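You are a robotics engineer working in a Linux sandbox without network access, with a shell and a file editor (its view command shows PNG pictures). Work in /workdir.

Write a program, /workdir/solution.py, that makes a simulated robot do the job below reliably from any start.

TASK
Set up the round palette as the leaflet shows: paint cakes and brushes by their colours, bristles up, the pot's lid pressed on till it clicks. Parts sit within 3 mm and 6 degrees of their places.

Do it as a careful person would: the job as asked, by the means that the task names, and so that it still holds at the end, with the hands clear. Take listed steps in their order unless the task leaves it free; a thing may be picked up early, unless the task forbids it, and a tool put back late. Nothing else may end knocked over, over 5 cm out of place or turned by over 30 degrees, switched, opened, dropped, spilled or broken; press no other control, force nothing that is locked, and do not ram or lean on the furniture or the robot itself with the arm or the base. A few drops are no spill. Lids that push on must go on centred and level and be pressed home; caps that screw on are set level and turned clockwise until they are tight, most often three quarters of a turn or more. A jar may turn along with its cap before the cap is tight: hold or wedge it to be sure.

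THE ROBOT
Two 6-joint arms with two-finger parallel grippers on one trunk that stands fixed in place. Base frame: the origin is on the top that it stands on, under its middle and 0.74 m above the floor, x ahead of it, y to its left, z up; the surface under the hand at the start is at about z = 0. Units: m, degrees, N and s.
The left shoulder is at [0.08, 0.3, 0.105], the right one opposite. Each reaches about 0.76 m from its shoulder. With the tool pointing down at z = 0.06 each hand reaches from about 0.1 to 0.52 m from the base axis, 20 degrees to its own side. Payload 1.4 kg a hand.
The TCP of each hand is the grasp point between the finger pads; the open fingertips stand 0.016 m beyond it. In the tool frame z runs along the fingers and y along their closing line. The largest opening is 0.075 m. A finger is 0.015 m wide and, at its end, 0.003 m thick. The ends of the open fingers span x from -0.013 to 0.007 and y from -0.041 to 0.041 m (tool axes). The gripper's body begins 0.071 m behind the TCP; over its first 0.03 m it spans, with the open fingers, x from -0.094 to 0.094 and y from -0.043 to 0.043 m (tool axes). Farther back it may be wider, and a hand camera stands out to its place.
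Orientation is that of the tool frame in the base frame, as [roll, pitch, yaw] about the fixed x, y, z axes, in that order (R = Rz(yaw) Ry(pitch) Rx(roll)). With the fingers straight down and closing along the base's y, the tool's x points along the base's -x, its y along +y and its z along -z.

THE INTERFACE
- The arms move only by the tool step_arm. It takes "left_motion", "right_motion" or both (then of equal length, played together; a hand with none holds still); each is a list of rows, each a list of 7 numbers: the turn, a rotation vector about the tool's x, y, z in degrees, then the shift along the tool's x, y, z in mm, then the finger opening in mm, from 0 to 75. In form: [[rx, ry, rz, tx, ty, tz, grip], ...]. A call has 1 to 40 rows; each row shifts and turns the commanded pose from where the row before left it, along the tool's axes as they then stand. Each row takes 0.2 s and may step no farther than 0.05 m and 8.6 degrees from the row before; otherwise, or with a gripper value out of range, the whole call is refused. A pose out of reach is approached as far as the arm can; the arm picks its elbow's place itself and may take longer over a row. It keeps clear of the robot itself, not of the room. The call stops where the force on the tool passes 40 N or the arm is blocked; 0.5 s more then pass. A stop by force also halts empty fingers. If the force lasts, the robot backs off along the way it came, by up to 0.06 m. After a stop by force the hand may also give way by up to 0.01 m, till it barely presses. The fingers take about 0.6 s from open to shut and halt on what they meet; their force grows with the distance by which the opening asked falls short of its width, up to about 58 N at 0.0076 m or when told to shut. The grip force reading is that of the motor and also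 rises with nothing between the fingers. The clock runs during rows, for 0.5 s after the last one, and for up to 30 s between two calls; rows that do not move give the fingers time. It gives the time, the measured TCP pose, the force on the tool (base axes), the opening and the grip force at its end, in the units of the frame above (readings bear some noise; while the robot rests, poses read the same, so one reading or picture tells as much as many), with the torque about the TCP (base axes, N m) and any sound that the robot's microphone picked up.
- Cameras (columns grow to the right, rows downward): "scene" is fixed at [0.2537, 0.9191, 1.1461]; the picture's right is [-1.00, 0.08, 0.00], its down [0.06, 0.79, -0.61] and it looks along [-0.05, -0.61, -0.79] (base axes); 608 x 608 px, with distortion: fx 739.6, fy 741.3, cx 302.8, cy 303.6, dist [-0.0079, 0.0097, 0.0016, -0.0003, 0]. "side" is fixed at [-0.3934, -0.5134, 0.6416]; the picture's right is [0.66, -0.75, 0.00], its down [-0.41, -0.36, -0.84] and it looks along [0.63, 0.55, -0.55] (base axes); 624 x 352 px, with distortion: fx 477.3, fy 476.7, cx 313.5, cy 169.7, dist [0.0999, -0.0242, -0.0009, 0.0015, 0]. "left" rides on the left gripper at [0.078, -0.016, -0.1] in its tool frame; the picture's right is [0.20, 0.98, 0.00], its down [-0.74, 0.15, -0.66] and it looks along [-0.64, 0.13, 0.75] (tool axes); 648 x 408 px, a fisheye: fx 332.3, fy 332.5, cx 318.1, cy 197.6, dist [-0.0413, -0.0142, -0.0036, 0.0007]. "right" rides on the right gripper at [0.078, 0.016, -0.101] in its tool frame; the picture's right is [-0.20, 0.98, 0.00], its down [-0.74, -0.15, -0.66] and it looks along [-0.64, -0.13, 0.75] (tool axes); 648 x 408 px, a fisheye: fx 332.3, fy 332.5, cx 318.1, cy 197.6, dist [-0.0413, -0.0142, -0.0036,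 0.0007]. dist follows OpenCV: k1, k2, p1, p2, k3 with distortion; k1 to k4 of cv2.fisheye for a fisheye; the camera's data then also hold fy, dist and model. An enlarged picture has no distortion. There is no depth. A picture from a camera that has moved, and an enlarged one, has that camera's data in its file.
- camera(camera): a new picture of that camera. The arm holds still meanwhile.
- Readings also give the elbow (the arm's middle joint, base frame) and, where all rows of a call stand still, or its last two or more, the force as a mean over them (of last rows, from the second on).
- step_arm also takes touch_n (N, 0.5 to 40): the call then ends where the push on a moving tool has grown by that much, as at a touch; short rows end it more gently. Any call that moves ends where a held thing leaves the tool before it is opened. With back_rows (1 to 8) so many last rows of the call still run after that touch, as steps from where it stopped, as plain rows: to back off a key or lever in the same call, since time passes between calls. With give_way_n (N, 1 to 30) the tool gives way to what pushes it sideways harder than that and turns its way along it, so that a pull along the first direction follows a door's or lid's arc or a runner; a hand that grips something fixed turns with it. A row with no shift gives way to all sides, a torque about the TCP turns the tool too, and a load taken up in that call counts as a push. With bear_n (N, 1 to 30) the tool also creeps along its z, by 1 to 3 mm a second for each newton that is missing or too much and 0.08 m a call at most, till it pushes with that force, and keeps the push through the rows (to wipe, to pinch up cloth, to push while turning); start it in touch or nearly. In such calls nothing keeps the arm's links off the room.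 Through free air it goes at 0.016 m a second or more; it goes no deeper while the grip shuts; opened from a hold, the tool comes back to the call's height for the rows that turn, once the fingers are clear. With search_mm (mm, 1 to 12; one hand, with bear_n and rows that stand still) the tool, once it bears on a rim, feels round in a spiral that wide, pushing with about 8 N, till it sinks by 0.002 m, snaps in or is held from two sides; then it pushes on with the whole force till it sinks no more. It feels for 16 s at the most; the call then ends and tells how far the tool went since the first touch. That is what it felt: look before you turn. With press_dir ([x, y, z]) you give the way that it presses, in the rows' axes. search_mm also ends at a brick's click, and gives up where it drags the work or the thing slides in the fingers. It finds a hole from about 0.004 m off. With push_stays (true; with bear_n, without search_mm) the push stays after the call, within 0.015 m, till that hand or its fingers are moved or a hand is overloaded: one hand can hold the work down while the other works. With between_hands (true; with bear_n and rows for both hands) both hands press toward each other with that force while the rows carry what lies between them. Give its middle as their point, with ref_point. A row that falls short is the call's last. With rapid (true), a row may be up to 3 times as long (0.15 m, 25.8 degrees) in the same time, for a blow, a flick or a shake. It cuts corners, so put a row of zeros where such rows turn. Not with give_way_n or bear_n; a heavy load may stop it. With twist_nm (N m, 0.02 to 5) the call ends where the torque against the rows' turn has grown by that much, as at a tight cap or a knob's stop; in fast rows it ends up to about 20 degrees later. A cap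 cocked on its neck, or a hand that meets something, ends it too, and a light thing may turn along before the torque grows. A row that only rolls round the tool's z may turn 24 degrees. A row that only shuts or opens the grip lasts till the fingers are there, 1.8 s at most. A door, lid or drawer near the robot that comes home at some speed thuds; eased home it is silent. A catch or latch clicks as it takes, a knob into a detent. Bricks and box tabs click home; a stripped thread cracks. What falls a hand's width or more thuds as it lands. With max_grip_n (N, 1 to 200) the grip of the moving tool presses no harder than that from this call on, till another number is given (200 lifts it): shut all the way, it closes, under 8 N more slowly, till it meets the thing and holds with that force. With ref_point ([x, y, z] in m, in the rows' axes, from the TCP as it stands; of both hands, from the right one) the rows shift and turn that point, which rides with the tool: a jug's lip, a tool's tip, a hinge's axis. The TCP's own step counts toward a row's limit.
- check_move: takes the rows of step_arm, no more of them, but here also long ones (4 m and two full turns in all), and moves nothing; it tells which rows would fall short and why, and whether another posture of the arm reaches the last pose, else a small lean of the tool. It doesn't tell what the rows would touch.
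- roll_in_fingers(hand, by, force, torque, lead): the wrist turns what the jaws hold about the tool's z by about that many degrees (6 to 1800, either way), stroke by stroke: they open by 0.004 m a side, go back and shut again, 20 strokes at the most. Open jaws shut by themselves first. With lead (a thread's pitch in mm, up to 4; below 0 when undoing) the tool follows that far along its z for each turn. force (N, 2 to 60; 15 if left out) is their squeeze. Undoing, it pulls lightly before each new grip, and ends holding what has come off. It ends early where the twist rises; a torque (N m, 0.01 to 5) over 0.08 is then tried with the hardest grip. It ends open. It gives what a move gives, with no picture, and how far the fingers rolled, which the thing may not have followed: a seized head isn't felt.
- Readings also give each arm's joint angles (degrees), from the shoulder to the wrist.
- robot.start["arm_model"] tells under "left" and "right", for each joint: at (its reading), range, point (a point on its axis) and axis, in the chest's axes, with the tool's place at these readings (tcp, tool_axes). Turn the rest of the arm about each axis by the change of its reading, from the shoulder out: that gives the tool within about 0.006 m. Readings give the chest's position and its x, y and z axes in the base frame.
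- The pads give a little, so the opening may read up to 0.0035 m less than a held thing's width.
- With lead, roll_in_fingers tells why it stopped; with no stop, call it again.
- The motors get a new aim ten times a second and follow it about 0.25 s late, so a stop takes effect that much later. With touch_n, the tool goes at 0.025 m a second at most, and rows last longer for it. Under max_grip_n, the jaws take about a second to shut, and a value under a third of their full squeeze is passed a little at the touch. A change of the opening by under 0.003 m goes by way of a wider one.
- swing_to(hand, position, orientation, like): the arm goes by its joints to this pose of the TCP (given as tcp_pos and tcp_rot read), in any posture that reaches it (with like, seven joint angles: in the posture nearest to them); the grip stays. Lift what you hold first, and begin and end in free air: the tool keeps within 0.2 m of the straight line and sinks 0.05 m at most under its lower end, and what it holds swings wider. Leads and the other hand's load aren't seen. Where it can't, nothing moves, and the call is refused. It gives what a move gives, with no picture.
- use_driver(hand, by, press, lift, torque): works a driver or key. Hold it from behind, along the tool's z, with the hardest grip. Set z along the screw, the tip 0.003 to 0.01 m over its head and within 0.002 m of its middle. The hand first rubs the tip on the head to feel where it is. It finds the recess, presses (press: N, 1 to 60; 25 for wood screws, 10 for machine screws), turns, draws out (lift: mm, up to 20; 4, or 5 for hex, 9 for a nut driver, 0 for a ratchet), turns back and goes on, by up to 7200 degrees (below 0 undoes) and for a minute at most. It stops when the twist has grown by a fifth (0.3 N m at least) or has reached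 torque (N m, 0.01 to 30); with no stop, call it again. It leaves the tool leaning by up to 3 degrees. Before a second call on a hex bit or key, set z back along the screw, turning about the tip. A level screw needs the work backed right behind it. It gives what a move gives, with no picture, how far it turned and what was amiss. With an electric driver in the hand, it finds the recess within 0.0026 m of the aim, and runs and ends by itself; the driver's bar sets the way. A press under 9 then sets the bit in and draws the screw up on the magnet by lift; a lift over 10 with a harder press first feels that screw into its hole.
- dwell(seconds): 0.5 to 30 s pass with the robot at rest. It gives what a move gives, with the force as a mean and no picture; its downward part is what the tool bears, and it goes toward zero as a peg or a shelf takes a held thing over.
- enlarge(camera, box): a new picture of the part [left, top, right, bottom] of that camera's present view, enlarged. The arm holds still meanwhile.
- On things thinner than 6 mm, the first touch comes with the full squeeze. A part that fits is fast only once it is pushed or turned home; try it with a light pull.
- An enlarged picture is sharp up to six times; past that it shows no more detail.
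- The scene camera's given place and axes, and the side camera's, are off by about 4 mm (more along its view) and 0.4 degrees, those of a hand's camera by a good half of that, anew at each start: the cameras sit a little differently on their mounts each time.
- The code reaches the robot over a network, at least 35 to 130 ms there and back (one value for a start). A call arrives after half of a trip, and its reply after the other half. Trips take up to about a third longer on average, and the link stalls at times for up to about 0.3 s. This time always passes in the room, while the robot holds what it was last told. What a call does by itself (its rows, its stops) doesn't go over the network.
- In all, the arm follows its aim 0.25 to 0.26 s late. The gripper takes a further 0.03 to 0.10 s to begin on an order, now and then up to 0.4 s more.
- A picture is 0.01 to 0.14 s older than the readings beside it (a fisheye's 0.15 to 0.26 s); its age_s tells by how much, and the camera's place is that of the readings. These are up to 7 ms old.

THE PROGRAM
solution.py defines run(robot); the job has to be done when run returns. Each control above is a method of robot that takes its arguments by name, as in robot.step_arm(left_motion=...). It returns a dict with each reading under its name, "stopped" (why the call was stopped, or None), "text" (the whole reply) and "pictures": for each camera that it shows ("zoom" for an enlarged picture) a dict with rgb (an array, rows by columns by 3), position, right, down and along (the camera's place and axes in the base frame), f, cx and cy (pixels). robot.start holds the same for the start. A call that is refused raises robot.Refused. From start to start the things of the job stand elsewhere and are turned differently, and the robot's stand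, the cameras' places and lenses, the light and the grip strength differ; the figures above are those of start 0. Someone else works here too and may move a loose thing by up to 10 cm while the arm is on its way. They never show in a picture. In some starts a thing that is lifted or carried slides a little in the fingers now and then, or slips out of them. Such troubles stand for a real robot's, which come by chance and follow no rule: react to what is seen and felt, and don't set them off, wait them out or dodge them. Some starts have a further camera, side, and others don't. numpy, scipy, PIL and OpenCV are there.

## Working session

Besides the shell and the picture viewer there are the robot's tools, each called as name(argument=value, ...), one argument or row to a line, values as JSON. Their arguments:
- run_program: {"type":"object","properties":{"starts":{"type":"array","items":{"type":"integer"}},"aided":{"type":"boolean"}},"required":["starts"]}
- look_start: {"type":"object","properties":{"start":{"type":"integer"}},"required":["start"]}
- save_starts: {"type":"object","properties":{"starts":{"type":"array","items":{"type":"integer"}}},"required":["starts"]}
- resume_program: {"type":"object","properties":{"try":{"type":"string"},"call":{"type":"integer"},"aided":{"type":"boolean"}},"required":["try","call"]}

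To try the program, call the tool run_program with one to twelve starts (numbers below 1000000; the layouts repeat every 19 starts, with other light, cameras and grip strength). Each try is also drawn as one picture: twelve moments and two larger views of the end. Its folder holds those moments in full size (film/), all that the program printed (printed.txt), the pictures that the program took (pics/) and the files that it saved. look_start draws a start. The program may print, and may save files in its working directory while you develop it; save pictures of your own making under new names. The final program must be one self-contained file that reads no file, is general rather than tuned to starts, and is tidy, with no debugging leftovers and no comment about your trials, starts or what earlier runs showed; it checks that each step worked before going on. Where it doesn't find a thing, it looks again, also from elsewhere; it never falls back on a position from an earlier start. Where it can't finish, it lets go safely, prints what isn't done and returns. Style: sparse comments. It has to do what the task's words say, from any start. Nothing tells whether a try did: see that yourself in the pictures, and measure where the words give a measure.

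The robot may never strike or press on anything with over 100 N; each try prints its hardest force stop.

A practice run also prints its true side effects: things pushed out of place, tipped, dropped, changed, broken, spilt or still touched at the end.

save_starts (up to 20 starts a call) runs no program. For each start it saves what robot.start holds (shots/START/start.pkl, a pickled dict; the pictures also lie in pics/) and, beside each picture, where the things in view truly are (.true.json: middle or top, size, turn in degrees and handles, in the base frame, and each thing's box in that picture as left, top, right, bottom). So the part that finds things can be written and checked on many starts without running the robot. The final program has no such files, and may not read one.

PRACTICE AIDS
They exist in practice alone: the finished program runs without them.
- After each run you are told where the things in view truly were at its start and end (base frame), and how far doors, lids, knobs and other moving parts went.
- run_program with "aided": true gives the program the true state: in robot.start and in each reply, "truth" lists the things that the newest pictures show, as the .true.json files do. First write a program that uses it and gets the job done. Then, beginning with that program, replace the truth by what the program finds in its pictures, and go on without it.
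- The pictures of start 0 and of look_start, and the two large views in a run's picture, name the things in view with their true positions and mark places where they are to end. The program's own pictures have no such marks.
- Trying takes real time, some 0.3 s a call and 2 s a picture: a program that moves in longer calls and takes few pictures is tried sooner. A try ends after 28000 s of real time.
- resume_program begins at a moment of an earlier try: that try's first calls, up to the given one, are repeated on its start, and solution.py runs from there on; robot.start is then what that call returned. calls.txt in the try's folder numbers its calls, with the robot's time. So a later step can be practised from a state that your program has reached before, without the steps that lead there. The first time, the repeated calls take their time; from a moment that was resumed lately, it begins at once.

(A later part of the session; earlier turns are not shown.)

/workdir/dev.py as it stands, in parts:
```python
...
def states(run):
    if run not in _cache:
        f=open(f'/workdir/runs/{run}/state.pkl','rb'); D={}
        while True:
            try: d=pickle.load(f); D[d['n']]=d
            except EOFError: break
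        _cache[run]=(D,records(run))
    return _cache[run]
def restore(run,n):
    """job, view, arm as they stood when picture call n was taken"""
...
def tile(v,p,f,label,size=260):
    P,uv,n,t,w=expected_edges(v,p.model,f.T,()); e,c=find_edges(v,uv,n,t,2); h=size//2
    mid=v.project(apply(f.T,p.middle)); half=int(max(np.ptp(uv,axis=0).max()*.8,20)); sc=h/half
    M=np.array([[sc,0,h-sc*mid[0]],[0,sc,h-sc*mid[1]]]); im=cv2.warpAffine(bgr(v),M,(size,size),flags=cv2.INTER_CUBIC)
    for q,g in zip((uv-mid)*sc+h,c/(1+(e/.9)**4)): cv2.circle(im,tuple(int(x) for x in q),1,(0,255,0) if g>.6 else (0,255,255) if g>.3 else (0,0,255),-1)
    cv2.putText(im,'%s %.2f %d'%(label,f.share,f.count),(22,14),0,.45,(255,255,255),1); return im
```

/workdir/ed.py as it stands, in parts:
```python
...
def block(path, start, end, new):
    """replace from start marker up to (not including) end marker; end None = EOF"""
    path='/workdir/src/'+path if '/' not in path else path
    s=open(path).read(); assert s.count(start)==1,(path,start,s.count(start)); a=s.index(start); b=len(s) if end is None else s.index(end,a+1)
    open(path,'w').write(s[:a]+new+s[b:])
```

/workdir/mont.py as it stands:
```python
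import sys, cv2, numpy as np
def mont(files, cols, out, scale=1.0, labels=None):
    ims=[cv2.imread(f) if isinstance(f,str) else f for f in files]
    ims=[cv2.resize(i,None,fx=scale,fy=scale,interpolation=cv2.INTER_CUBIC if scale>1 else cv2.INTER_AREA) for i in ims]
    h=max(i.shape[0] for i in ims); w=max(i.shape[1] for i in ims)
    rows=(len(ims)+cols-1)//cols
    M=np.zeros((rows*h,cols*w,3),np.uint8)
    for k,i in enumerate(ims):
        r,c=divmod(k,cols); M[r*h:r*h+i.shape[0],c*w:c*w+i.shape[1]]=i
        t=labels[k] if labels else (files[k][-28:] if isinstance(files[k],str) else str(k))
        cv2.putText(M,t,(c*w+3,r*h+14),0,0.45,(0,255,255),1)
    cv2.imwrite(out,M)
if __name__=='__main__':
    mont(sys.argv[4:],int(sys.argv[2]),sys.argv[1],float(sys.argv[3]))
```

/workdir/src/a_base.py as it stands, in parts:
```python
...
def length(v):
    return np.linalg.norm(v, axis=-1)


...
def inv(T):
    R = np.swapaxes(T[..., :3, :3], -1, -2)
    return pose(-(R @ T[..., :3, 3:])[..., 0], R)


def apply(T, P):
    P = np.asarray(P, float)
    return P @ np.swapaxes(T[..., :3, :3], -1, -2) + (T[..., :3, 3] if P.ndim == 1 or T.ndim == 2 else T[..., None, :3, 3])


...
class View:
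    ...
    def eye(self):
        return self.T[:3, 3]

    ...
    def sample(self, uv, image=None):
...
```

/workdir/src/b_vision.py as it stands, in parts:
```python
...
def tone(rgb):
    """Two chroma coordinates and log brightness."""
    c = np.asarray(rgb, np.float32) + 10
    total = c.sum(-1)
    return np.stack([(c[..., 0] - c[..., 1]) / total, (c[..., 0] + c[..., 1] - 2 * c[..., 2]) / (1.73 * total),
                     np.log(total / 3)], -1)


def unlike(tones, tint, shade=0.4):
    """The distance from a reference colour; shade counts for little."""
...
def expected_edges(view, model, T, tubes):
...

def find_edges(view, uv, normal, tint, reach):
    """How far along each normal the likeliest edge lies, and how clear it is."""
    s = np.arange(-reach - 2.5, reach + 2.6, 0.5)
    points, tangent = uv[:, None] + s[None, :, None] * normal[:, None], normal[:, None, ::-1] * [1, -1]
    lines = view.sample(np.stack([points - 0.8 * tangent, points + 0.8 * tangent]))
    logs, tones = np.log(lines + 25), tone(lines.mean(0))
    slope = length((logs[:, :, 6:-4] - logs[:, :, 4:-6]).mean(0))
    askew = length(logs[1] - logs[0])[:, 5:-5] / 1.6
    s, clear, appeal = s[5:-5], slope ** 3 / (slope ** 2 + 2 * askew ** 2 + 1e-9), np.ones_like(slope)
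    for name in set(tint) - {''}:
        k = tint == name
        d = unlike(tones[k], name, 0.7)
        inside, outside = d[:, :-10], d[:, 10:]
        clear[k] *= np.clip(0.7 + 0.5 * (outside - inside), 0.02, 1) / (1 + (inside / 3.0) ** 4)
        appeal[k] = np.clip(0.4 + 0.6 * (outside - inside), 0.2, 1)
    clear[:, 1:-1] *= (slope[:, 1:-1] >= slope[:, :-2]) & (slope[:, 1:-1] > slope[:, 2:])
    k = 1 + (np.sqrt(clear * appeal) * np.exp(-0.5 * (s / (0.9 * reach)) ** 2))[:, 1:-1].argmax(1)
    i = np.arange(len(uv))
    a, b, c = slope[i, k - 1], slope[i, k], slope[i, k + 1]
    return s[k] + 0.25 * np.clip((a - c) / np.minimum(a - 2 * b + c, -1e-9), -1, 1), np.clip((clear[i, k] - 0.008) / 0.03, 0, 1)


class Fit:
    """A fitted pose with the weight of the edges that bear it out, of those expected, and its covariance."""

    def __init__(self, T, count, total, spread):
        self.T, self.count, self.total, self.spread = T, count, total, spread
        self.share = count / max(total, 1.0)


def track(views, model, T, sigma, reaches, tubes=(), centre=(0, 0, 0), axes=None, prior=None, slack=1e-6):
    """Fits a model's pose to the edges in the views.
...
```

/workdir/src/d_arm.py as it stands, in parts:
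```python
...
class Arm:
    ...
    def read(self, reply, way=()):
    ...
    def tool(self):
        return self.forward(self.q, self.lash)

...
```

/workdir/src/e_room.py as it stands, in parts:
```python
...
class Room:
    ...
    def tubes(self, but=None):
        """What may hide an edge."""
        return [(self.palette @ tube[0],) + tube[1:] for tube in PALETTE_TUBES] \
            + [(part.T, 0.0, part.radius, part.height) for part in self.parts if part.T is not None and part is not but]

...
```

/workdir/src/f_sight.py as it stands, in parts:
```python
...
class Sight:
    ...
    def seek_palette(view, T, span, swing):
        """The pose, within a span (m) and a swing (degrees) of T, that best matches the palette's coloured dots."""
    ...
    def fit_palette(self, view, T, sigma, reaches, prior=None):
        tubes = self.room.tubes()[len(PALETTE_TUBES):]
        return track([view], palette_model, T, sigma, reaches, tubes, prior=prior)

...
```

```bash
cd /workdir && cat pics.py; python3 pics.py 011_start4 230,232,249,251,252 3 1; tail -5 runs/011_start4/calls.txt; sed -n 228,254p runs/011_start4/calls.txt | tr '\n' ';'
```

```text
from dev import *
def calls(run): return [l.split()[-1] for l in open(f'/workdir/runs/{run}/calls.txt')]
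def picnums(run,a,b):
    c=calls(run); return [n for n in range(a,min(b,len(c))+1) if c[n-1] in('camera','enlarge')]
if __name__=='__main__':
    run=sys.argv[1]; ims=[]; ns=[]
    for spec in sys.argv[2].split(','):
        a,b=(map(int,spec.split('-')) if '-' in spec else (int(spec),)*2)
        ns+=picnums(run,a,b)
    for n in ns:
        im=picfile(run,n)['rgb'][...,::-1].copy()
        if im.shape[:2]!=(408,648):
            im=cv2.resize(im,(int(im.shape[1]*408/im.shape[0]),408),interpolation=cv2.INTER_AREA)[:,:648]; im=cv2.copyMakeBorder(im,0,0,0,648-im.shape[1],cv2.BORDER_CONSTANT)
        cv2.putText(im,str(n),(40,24),0,.8,(255,255,255),2); ims.append(im)
    print(ns); mont(ims,int(sys.argv[3]) if len(sys.argv)>3 else 2,'v/a.png',float(sys.argv[4]) if len(sys.argv)>4 else 1.0)
[230, 232, 249, 251, 252]
330 624.1 s step_arm
331 628.2 s step_arm
332 628.3 s camera
333 634.7 s step_arm
334 635.9 s step_arm
228 476.6 s camera;229 476.7 s camera;230 476.8 s enlarge;231 478.6 s step_arm;232 478.6 s camera;233 479.8 s step_arm;234 481.0 s step_arm;235 482.1 s step_arm;236 483.2 s step_arm;237 484.4 s step_arm;238 485.5 s step_arm;239 486.7 s step_arm;240 487.8 s step_arm;241 488.9 s step_arm;242 490.1 s step_arm;243 491.2 s step_arm;244 492.4 s step_arm;245 493.5 s step_arm;246 494.6 s step_arm;247 495.8 s step_arm;248 496.9 s step_arm;249 497.0 s camera;250 499.4 s step_arm;251 499.4 s camera;252 499.5 s enlarge;253 508.6 s step_arm;254 508.7 s camera;
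```

View /workdir/v/a.png

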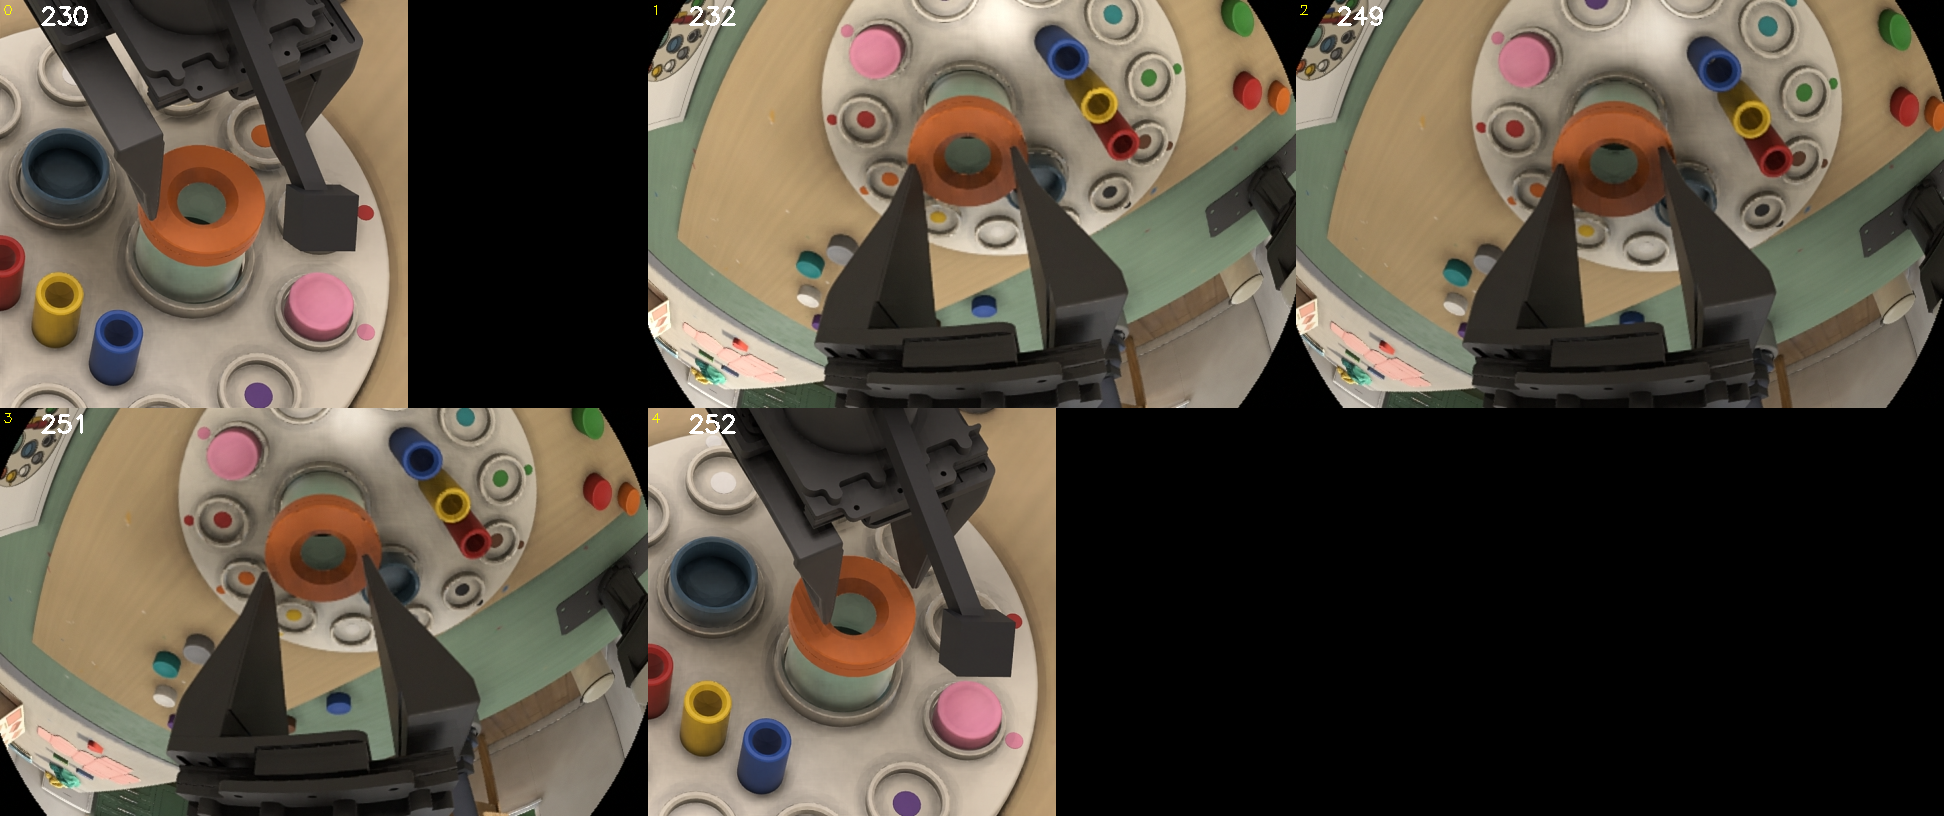

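```bash
cd /workdir && python3 - <<'E'
from dev import *
for run,ns in(('011_start4',(228,229,230,232,249,251,252,254)),('011_start9',(164,165,166,167,169,185,187,188,189))):
    for n in ns:
        job,v,arm=restore(run,n); room=job.room; lid=job.by['lid']; pot=job.by['pot']
        pf=job.sight.fit_palette(v,room.palette,[0.003]*3+[0.4]*3,(7,4,3,2))
        S=pf.T@lid.seat
        f=track([v],lid.model,S,[0.002,0.002,0.003,.5,.5,.5],(8,5,3,2),[t for t in room.tubes(lid)],lid.middle,np.eye(3))
        g=track([v],pot.model,pf.T@pot.seat,[0.002,0.002,0.0003,.5,.5,.5],(8,5,3,2),[t for t in room.tubes(pot)],pot.middle,np.eye(3))
        print(run,n,states(run)[0][n]['kind'],'pal %.2f'%pf.share,'lid %.2f'%f.share,(f.T-S)[:3,3]*1e3,np.sqrt(np.diag(f.spread))[:3]*1e3,'pot %.2f'%g.share,(g.T-pf.T@pot.seat)[:3,3]*1e3)
E
python3 - <<'E'
from dev import *
run='011_start0'
D,L=states(run); print([(n,d['kind'],d['arms'][0]['n']) for n,d in D.items()])
E
```

```text
011_start4 228 right pal 0.89 lid 0.81 [-0.269 -0.504  0.93 ] [0.26  0.238 0.569] pot 0.66 [-0.472 -0.168  0.001]
011_start4 229 right pal 0.88 lid 0.80 [-0.294 -0.487  0.921] [0.258 0.243 0.571] pot 0.50 [-0.387 -0.374 -0.   ]
011_start4 230 scene pal 0.98 lid 0.93 [-0.652 -0.248 -0.149] [0.412 1.152 2.312] pot 0.88 [-0.713 -0.146 -0.   ]
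011_start4 232 right pal 0.87 lid 0.86 [-0.355 -0.373  0.767] [0.269 0.265 0.581] pot 0.64 [-0.599 -0.3   -0.   ]
011_start4 249 right pal 0.87 lid 0.80 [ 1.202 -1.792 -0.654] [0.317 0.325 0.993] pot 0.22 [ 0.864  0.43  -0.001]
011_start4 251 right pal 0.87 lid 0.85 [ 0.719 -0.153 -0.508] [0.273 0.237 0.547] pot 0.42 [ 0.422 -0.081  0.   ]
011_start4 252 scene pal 0.98 lid 0.94 [ 0.592 -0.266 -0.63 ] [0.344 1.095 2.159] pot 0.81 [0.485 0.203 0.   ]
011_start4 254 right pal 0.55 lid 0.00 [ 0.  0. -0.] [2. 2. 3.] pot 0.00 [-0.  0.  0.]
011_start9 164 left pal 0.78 lid 0.85 [ 0.682 -0.729  0.85 ] [0.446 0.246 0.419] pot 0.81 [-0.466 -0.259 -0.   ]
011_start9 165 left pal 0.78 lid 0.85 [ 0.69  -0.732  0.872] [0.446 0.243 0.417] pot 0.80 [-0.499 -0.232 -0.   ]
011_start9 166 scene pal 0.88 lid 0.86 [ 0.015 -0.774  1.459] [0.978 1.154 1.66 ] pot 0.88 [-0.626 -0.016 -0.   ]
011_start9 167 side pal 0.88 lid 0.89 [-0.194 -0.419  1.5  ] [0.671 1.78  0.855] pot 0.67 [-0.635 -0.327  0.   ]
011_start9 169 left pal 0.76 lid 0.72 [ 0.783 -0.684  0.824] [0.478 0.254 0.441] pot 0.87 [-0.413 -0.205 -0.   ]
011_start9 185 left pal 0.77 lid 0.83 [ 1.774 -0.361 -0.84 ] [0.513 0.291 0.42 ] pot 0.85 [0.249 0.248 0.   ]
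011_start9 187 left pal 0.79 lid 0.85 [ 1.277 -0.273 -0.428] [0.418 0.238 0.44 ] pot 0.73 [0.195 0.149 0.   ]
011_start9 188 scene pal 0.91 lid 0.84 [0.487 0.153 0.493] [0.917 1.081 1.536] pot 0.89 [ 0.141  0.475 -0.   ]
011_start9 189 side pal 0.90 lid 0.91 [0.27  0.057 0.338] [0.677 1.778 0.843] pot 0.76 [0.267 0.062 0.   ]
[(3, 'scene', 0), (4, 'side', 0), (5, 'scene', 0), (6, 'side', 0), (7, 'scene', 0), (8, 'side', 0), (10, 'right', 0), (12, 'right', 0), (14, 'right', 0), (16, 'right', 1), (18, 'right', 1), (20, 'right', 2), (22, 'right', 2), (24, 'right', 2), (26, 'right', 2), (28, 'right', 2), (30, 'right', 2), (32, 'right', 2), (34, 'right', 3), (35, 'right', 4), (37, 'right', 4), (39, 'right', 5), (41, 'right', 6)]
```

```bash
cd /workdir && python3 pics.py 011_start0 1-22 3 0.8
```

```text
[3, 4, 5, 6, 7, 8, 10, 12, 14, 16, 18, 20, 22]
```

View /workdir/v/a.png

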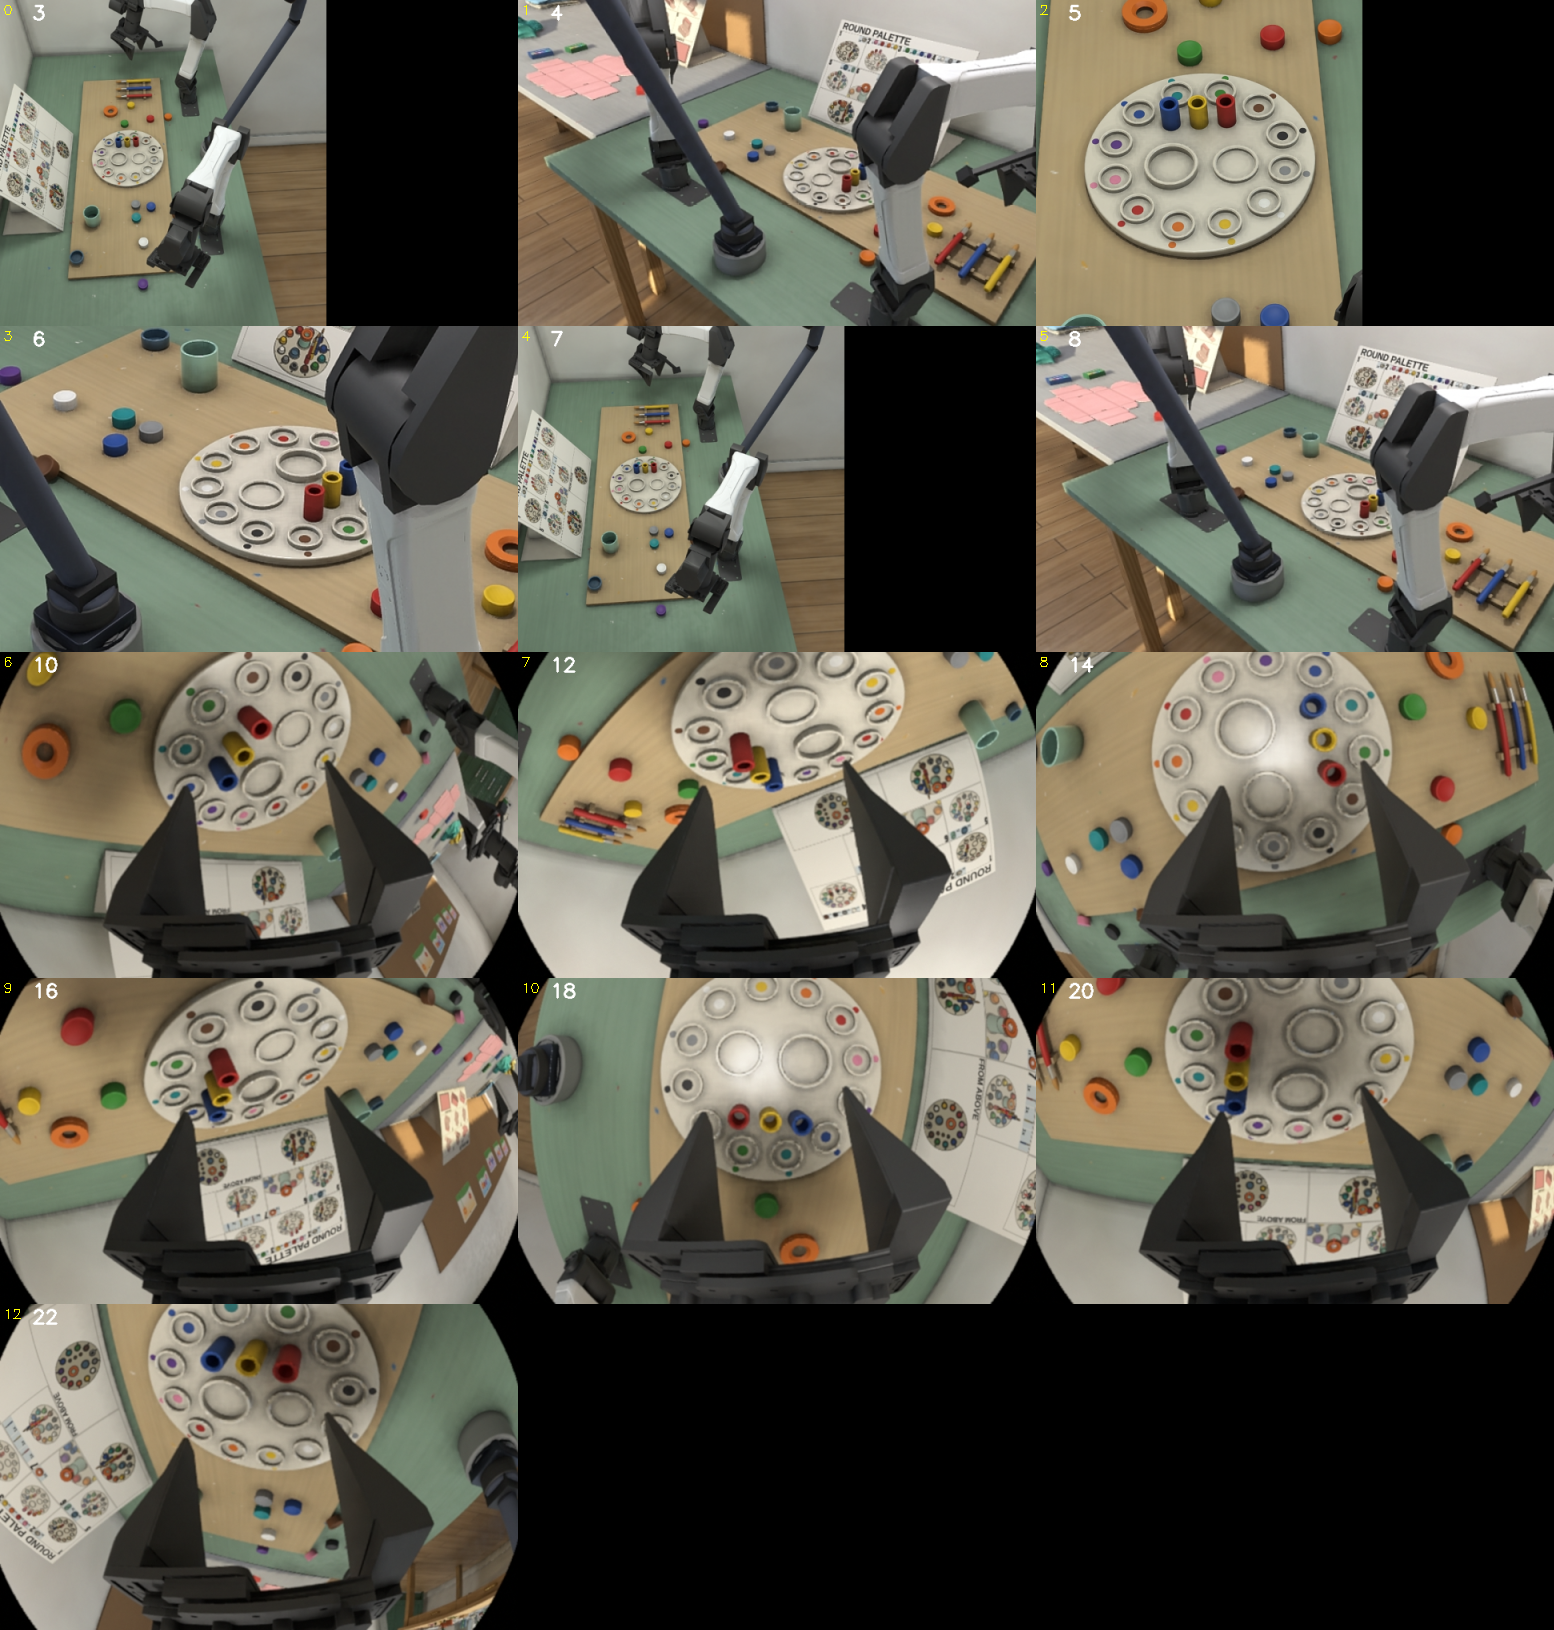

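```bash
cd /workdir && cat > t1.py <<'E'
from dev import *
for run in ('011_start0','011_start4','011_start5','011_start9'):
    D,L=states(run)
    out=[]
    for n,d in D.items():
        if d['kind'] in('left','right') and L[n][0]=='camera' and n<(45 if run=='011_start0' else 55):
            job,v,arm=restore(run,n); room=job.room
            T=job.sight.seek_palette(v,room.palette,.06,9)
            fit=job.sight.fit_palette(v,T,[0.02]*3+[5]*3,(12,8,5,3,2,2),room.palette)
            P,uv,nn,t,w=expected_edges(v,palette_model,fit.T,()); e,c=find_edges(v,uv,nn,t,2)
            out.append('%s%d %.2f/%d c%.2f e%.2f'%(d['kind'][0],n,fit.share,fit.count,(c*w).sum()/w.sum(),np.median(np.abs(e))))
    print(run,' | '.join(out))
E
python3 t1.py
```

```text
011_start0 r10 0.64/253 c0.91 e0.61 | r12 0.64/214 c0.89 e0.50 | r14 0.76/293 c0.98 e0.52 | r16 0.67/235 c0.96 e0.59 | r18 0.74/299 c0.98 e0.44 | r20 0.67/240 c0.93 e0.42 | r22 0.68/280 c0.96 e0.58 | r24 0.69/245 c0.95 e0.58 | r26 0.66/295 c0.93 e0.52 | r28 0.66/287 c0.97 e0.56 | r30 0.64/255 c0.94 e0.60 | r32 0.74/282 c0.98 e0.36 | r34 0.76/281 c0.97 e0.43 | r37 0.72/264 c0.99 e0.44 | r39 0.77/300 c0.99 e0.48 | r41 0.68/291 c0.97 e0.61
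011_start4 r9 0.81/323 c0.99 e0.43 | r11 0.82/363 c0.98 e0.42 | r13 0.73/284 c0.98 e0.40 | r15 0.81/261 c0.98 e0.34 | r18 0.82/346 c0.98 e0.41 | r20 0.76/257 c0.98 e0.45 | r22 0.81/369 c0.98 e0.41 | r24 0.79/295 c0.98 e0.49 | r26 0.78/313 c0.98 e0.41 | r28 0.85/354 c0.99 e0.40 | l31 0.83/305 c0.98 e0.40 | l33 0.87/389 c0.99 e0.37 | l35 0.84/327 c0.98 e0.33 | l37 0.82/268 c0.98 e0.36 | l40 0.92/367 c0.99 e0.29 | l42 0.91/359 c0.99 e0.33 | l44 0.89/318 c0.99 e0.31 | l46 0.87/361 c0.99 e0.38 | l48 0.87/310 c0.99 e0.30 | l50 0.90/299 c1.00 e0.33
011_start5 r10 0.87/321 c1.00 e0.39 | r12 0.87/349 c0.97 e0.37 | r14 0.76/297 c0.97 e0.47 | r16 0.84/281 c0.99 e0.42 | r19 0.83/296 c0.98 e0.31 | r21 0.87/304 c1.00 e0.33 | r23 0.87/325 c0.99 e0.37 | r25 0.79/295 c0.98 e0.46 | r27 0.81/326 c0.97 e0.42 | r29 0.89/300 c0.99 e0.29 | l32 0.80/297 c0.98 e0.46 | l34 0.79/319 c0.97 e0.38 | l36 0.84/353 c0.99 e0.46 | l38 0.76/248 c0.97 e0.35 | l41 0.90/319 c1.00 e0.37 | l43 0.86/369 c0.98 e0.37 | l45 0.78/305 c0.98 e0.43 | l47 0.80/281 c0.98 e0.40 | l49 0.81/308 c0.98 e0.42 | l51 0.82/302 c0.98 e0.44
011_start9 r16 0.65/249 c0.95 e0.66 | r18 0.70/271 c0.96 e0.43 | r20 0.71/249 c0.97 e0.55 | r22 0.73/301 c0.99 e0.42 | r24 0.73/289 c0.98 e0.52 | r27 0.69/250 c0.95 e0.57 | r29 0.71/302 c0.99 e0.58 | r31 0.73/300 c0.97 e0.50 | r33 0.74/245 c0.97 e0.47 | r35 0.67/263 c0.97 e0.59 | r37 0.63/242 c0.93 e0.54 | r39 0.72/264 c0.97 e0.53 | r41 0.74/272 c1.00 e0.51 | r43 0.80/286 c1.00 e0.40 | l46 0.76/291 c0.97 e0.48 | l48 0.74/342 c0.98 e0.53 | l50 0.67/258 c0.94 e0.56 | l52 0.72/281 c0.97 e0.51 | l54 0.76/267 c0.98 e0.48
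```

```bash
cd /workdir && cat > t2.py <<'E'
import dev
from dev import *
import inspect
src=open('src/b_vision.py').read(); a=src.index('def find_edges'); b=src.index('class Fit'); base=src[a:b]
def variant(p):
    if p is None: return base
    s=base.replace("    askew =","    lin = lines ** %s\n    steep = length((lin[:, :, 6:-4] - lin[:, :, 4:-6]).mean(0))\n    askew ="%p)
    s=s.replace("(slope[:, 1:-1] >= slope[:, :-2]) & (slope[:, 1:-1] > slope[:, 2:])","(steep[:, 1:-1] >= steep[:, :-2]) & (steep[:, 1:-1] > steep[:, 2:])").replace("slope[i, k - 1], slope[i, k], slope[i, k + 1]","steep[i, k - 1], steep[i, k], steep[i, k + 1]")
    return s
cases=[]
for run in ('011_start0','011_start4','011_start5','011_start9'):
    D,L=states(run)
    ns=[n for n,d in D.items() if d['kind'] in('left','right') and L[n][0]=='camera' and n<45][:10]
    cases+=[(run,)+restore(run,n) for n in ns]
for p in (None,.5,1,1.5,2.2):
    exec(variant(p),dev.__dict__); R={}
    for run,job,v,arm in cases:
        room=job.room
        T=job.sight.seek_palette(v,room.palette,.06,9) if not hasattr(v,'T0') else v.T0; v.T0=T
        fit=job.sight.fit_palette(v,T,[0.02]*3+[5]*3,(12,8,5,3,2,2),room.palette)
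        P,uv,nn,t,w=dev.expected_edges(v,palette_model,fit.T,()); e,c=dev.find_edges(v,uv,nn,t,2)
        dot=(t!='plate')&(np.abs(P[:,2]-fit.T[2,3])<.003)&(length((P-fit.T[:3,3])[:,:2])>.085)
        R.setdefault(run,[]).append((fit.share,np.median(np.abs(e)),np.median(e[dot]),np.median(e[t=='plate']),np.median(e[~dot&(t!='plate')])))
    print(p,*[np.mean(x,0).round(2) for x in R.values()])
E
python3 t2.py
```

```text
None [ 0.68  0.53 -0.58  0.23 -0.57] [ 0.8   0.41 -0.51  0.13 -0.45] [ 0.84  0.38 -0.44  0.09 -0.44] [ 0.71  0.53 -0.66  0.15 -0.56]
0.5 [ 0.78  0.44 -0.49  0.16 -0.45] [ 0.88  0.33 -0.41  0.07 -0.37] [ 0.9   0.29 -0.33  0.02 -0.33] [ 0.8   0.43 -0.54  0.11 -0.46]
1 [ 0.92  0.25 -0.3   0.01 -0.22] [ 0.95  0.19 -0.19 -0.07 -0.15] [ 0.96  0.18 -0.15 -0.13 -0.12] [ 0.92  0.26 -0.32 -0.01 -0.22]
1.5 [ 0.96  0.17 -0.11 -0.16 -0.03] [ 0.96  0.15 -0.02 -0.23  0.  ] [ 0.96  0.17 -0.01 -0.29  0.04] [ 0.95  0.17 -0.11 -0.17 -0.06]
2.2 [ 0.94  0.21  0.06 -0.35  0.15] [ 0.93  0.25  0.14 -0.36  0.2 ] [ 0.93  0.28  0.15 -0.4   0.23] [ 0.92  0.22  0.08 -0.34  0.12]
```

```bash
cd /workdir && cat ed.py && python3 - <<'E'
from ed import *
block('b_vision','def find_edges','class Fit','''def find_edges(view, uv, normal, tint, reach):
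    """How far along each normal the likeliest edge lies, and how clear it is."""
    s = np.arange(-reach - 2.5, reach + 2.6, 0.5)
    points, tangent = uv[:, None] + s[None, :, None] * normal[:, None], normal[:, None, ::-1] * [1, -1]
    lines = view.sample(np.stack([points - 0.8 * tangent, points + 0.8 * tangent]))
    logs, tones = np.log(lines + 25), tone(lines.mean(0))
    contrast, slope = (length((v[:, :, 6:-4] - v[:, :, 4:-6]).mean(0)) for v in (logs, lines ** 1.3))
    askew = length(logs[1] - logs[0])[:, 5:-5] / 1.6
    s, clear, appeal = s[5:-5], contrast ** 3 / (contrast ** 2 + 2 * askew ** 2 + 1e-9), np.ones_like(slope)
    for name in set(tint) - {''}:
        k = tint == name
        d = unlike(tones[k], name, 0.7)
        inside, outside = d[:, :-10], d[:, 10:]
        clear[k] *= np.clip(0.7 + 0.5 * (outside - inside), 0.02, 1) / (1 + (inside / 3.0) ** 4)
        appeal[k] = np.clip(0.4 + 0.6 * (outside - inside), 0.2, 1)
    clear[:, 1:-1] *= (slope[:, 1:-1] >= slope[:, :-2]) & (slope[:, 1:-1] > slope[:, 2:])
    k = 1 + (np.sqrt(clear * appeal) * np.exp(-0.5 * (s / (0.9 * reach)) ** 2))[:, 1:-1].argmax(1)
    i = np.arange(len(uv))
    a, b, c = slope[i, k - 1], slope[i, k], slope[i, k + 1]
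    return s[k] + 0.25 * np.clip((a - c) / np.minimum(a - 2 * b + c, -1e-9), -1, 1), np.clip((clear[i, k] - 0.008) / 0.03, 0, 1)


''')
E
python3 t1.py | cut -c1-400
```

```text
def sub(path, old, new):
    path='/workdir/src/'+path if '/' not in path else path
    s=open(path).read(); assert s.count(old)==1,(path,old[:70],s.count(old)); open(path,'w').write(s.replace(old,new))
def block(path, start, end, new):
    """replace from start marker up to (not including) end marker; end None = EOF"""
    path='/workdir/src/'+path if '/' not in path else path
    s=open(path).read(); assert s.count(start)==1,(path,start,s.count(start)); a=s.index(start); b=len(s) if end is None else s.index(end,a+1)
    open(path,'w').write(s[:a]+new+s[b:])
011_start0 r10 0.64/253 c0.91 e0.61 | r12 0.64/214 c0.89 e0.50 | r14 0.76/293 c0.98 e0.52 | r16 0.67/235 c0.96 e0.59 | r18 0.74/299 c0.98 e0.44 | r20 0.67/240 c0.93 e0.42 | r22 0.68/280 c0.96 e0.58 | r24 0.69/245 c0.95 e0.58 | r26 0.66/295 c0.93 e0.52 | r28 0.66/287 c0.97 e0.56 | r30 0.64/255 c0.94 e0.60 | r32 0.74/282 c0.98 e0.36 | r34 0.76/281 c0.97 e0.43 | r37 0.72/264 c0.99 e0.44 | r39 0.77/30
011_start4 r9 0.81/323 c0.99 e0.43 | r11 0.82/363 c0.98 e0.42 | r13 0.73/284 c0.98 e0.40 | r15 0.81/261 c0.98 e0.34 | r18 0.82/346 c0.98 e0.41 | r20 0.76/257 c0.98 e0.45 | r22 0.81/369 c0.98 e0.41 | r24 0.79/295 c0.98 e0.49 | r26 0.78/313 c0.98 e0.41 | r28 0.85/354 c0.99 e0.40 | l31 0.83/305 c0.98 e0.40 | l33 0.87/389 c0.99 e0.37 | l35 0.84/327 c0.98 e0.33 | l37 0.82/268 c0.98 e0.36 | l40 0.92/367
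011_start5 r10 0.87/321 c1.00 e0.39 | r12 0.87/349 c0.97 e0.37 | r14 0.76/297 c0.97 e0.47 | r16 0.84/281 c0.99 e0.42 | r19 0.83/296 c0.98 e0.31 | r21 0.87/304 c1.00 e0.33 | r23 0.87/325 c0.99 e0.37 | r25 0.79/295 c0.98 e0.46 | r27 0.81/326 c0.97 e0.42 | r29 0.89/300 c0.99 e0.29 | l32 0.80/297 c0.98 e0.46 | l34 0.79/319 c0.97 e0.38 | l36 0.84/353 c0.99 e0.46 | l38 0.76/248 c0.97 e0.35 | l41 0.90/31
011_start9 r16 0.65/249 c0.95 e0.66 | r18 0.70/271 c0.96 e0.43 | r20 0.71/249 c0.97 e0.55 | r22 0.73/301 c0.99 e0.42 | r24 0.73/289 c0.98 e0.52 | r27 0.69/250 c0.95 e0.57 | r29 0.71/302 c0.99 e0.58 | r31 0.73/300 c0.97 e0.50 | r33 0.74/245 c0.97 e0.47 | r35 0.67/263 c0.97 e0.59 | r37 0.63/242 c0.93 e0.54 | r39 0.72/264 c0.97 e0.53 | r41 0.74/272 c1.00 e0.51 | r43 0.80/286 c1.00 e0.40 | l46 0.76/29Traceback (most recent call last):
  File "<stdin>", line 2, in <module>
  File "/workdir/ed.py", line 7, in block
    s=open(path).read(); assert s.count(start)==1,(path,start,s.count(start)); a=s.index(start); b=len(s) if end is None else s.index(end,a+1)
      ~~~~^^^^^^
FileNotFoundError: [Errno 2] No such file or directory: '/workdir/src/b_vision'
```

```bash
cd /workdir && sed -i "s#path='/workdir/src/'+path if '/' not in path else path#path='/workdir/src/'+path.replace('.py','')+'.py' if '/' not in path else path#" ed.py && cat > t3.py <<'E'
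from dev import *
# share of true fits for held parts / parts near, by kind
R={}
for run in ('011_start4','011_start5','011_start9'):
    D,L=states(run)
    for n,d in D.items():
        if d['kind'] in('left','right') and n>75:
            job,v,arm=restore(run,n); room=job.room
            if arm.held:
                p=arm.held; tool=arm.tool
                f=track([v],p.model,tool@arm.grasp,[.003,.0015,.003,.5,3,.5],(12,8,5,3,2),(),apply(inv(arm.grasp),.01*Z),tool[:3,:3]); k='held'
            else:
                c=[p for p in job.parts if p.T is not None and length(p.centre-arm.tool[:3,3])<.05]
                if not c: continue
                p=c[0]; f=job.finder.fit(p,[v],p.T,[0.005,0.005,0.0006,.5,.5,3],(12,8,5,3,2)); k='near'
            P,uv,nn,t,w=expected_edges(v,p.model,f.T,()); e,c=find_edges(v,uv,nn,t,3)
            R.setdefault((p.name.split()[-1],k,L[n][0]),[]).append((f.share,np.median(e[t!='']),np.median(e[t=='']) if (t=='').any() else 0))
for k,x in sorted(R.items()):
    x=np.array(x); print(k,len(x),'min %.2f med %.2f'%(x[:,0].min(),np.median(x[:,0])),'bias',np.median(x[:,1:],0))
E
python3 t3.py; python3 - <<'E'
from ed import *
block('b_vision','def find_edges','class Fit','''def find_edges(view, uv, normal, tint, reach):
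    """How far along each normal the likeliest edge lies, and how clear it is."""
    s = np.arange(-reach - 2.5, reach + 2.6, 0.5)
    points, tangent = uv[:, None] + s[None, :, None] * normal[:, None], normal[:, None, ::-1] * [1, -1]
    lines = view.sample(np.stack([points - 0.8 * tangent, points + 0.8 * tangent]))
    logs, tones = np.log(lines + 25), tone(lines.mean(0))
    contrast, slope = (length((v[:, :, 6:-4] - v[:, :, 4:-6]).mean(0)) for v in (logs, lines ** 1.3))
    askew = length(logs[1] - logs[0])[:, 5:-5] / 1.6
    s, clear, appeal = s[5:-5], contrast ** 3 / (contrast ** 2 + 2 * askew ** 2 + 1e-9), np.ones_like(slope)
    for name in set(tint) - {''}:
        k = tint == name
        d = unlike(tones[k], name, 0.7)
        inside, outside = d[:, :-10], d[:, 10:]
        clear[k] *= np.clip(0.7 + 0.5 * (outside - inside), 0.02, 1) / (1 + (inside / 3.0) ** 4)
        appeal[k] = np.clip(0.4 + 0.6 * (outside - inside), 0.2, 1)
    clear[:, 1:-1] *= (slope[:, 1:-1] >= slope[:, :-2]) & (slope[:, 1:-1] > slope[:, 2:])
    k = 1 + (np.sqrt(clear * appeal) * np.exp(-0.5 * (s / (0.9 * reach)) ** 2))[:, 1:-1].argmax(1)
    i = np.arange(len(uv))
    a, b, c = slope[i, k - 1], slope[i, k], slope[i, k + 1]
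    return s[k] + 0.25 * np.clip((a - c) / np.minimum(a - 2 * b + c, -1e-9), -1, 1), np.clip((clear[i, k] - 0.008) / 0.03, 0, 1)


''')
E
echo; python3 t3.py
```

```text
('brush', 'held', 'camera') 18 min 0.82 med 0.87 bias [-0.173  0.   ]
('brush', 'held', 'enlarge') 22 min 0.79 med 0.87 bias [0.018 0.   ]
('brush', 'near', 'camera') 19 min 0.70 med 0.81 bias [-0.006  0.519]
('cake', 'held', 'camera') 14 min 0.67 med 0.93 bias [0.015 0.043]
('cake', 'near', 'camera') 12 min 0.66 med 0.87 bias [-0.146 -0.093]
('dish', 'held', 'camera') 9 min 0.58 med 0.79 bias [ 0.375 -0.157]
('dish', 'near', 'camera') 9 min 0.59 med 0.65 bias [ 0.23  -0.848]
('lid', 'held', 'camera') 20 min 0.80 med 0.85 bias [-0.014  0.038]
('lid', 'near', 'camera') 26 min 0.10 med 0.84 bias [-0.034  0.128]
('pot', 'held', 'camera') 8 min 0.67 med 0.79 bias [ 0.182 -0.037]
('pot', 'near', 'camera') 6 min 0.00 med 0.71 bias [ 0.326 -0.205]

('brush', 'held', 'camera') 18 min 0.77 med 0.92 bias [-0.029  0.   ]
('brush', 'held', 'enlarge') 22 min 0.81 med 0.91 bias [0.032 0.   ]
('brush', 'near', 'camera') 19 min 0.77 med 0.89 bias [-0.097  0.108]
('cake', 'held', 'camera') 14 min 0.60 med 0.92 bias [0.008 0.058]
('cake', 'near', 'camera') 12 min 0.45 med 0.86 bias [-0.219  0.122]
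('dish', 'held', 'camera') 9 min 0.54 med 0.79 bias [ 0.165 -0.191]
('dish', 'near', 'camera') 9 min 0.64 med 0.75 bias [ 0.151 -0.626]
('lid', 'held', 'camera') 20 min 0.86 med 0.89 bias [0.001 0.019]
('lid', 'near', 'camera') 26 min 0.09 med 0.89 bias [-0.078 -0.459]
('pot', 'held', 'camera') 8 min 0.71 med 0.79 bias [ 0.172 -0.118]
('pot', 'near', 'camera') 6 min 0.04 med 0.75 bias [ 0.159 -0.207]
```

```bash
cd /workdir && cat > t4.py <<'E'
from dev import *
ims=[]
for run in ('011_start4','011_start5','011_start9'):
    D,L=states(run)
    for n,d in D.items():
        if d['kind'] in('left','right') and n>75:
            job,v,arm=restore(run,n); room=job.room
            if arm.held:
                p=arm.held; tool=arm.tool
                f=track([v],p.model,tool@arm.grasp,[.003,.0015,.003,.5,3,.5],(12,8,5,3,2),(),apply(inv(arm.grasp),.01*Z),tool[:3,:3]); k='held'
            else:
                c=[p for p in job.parts if p.T is not None and length(p.centre-arm.tool[:3,3])<.05]
                if not c: continue
                p=c[0]; f=job.finder.fit(p,[v],p.T,[0.005,0.005,0.0006,.5,.5,3],(12,8,5,3,2)); k='near'
            if f.share<.76: ims.append(tile(v,p,f,'%s/%d %s'%(run[-1],n,k)))
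print(len(ims)); mont(ims[:28],7,'v/a.png',1.0)
E
python3 t4.py
```

```text
26
```

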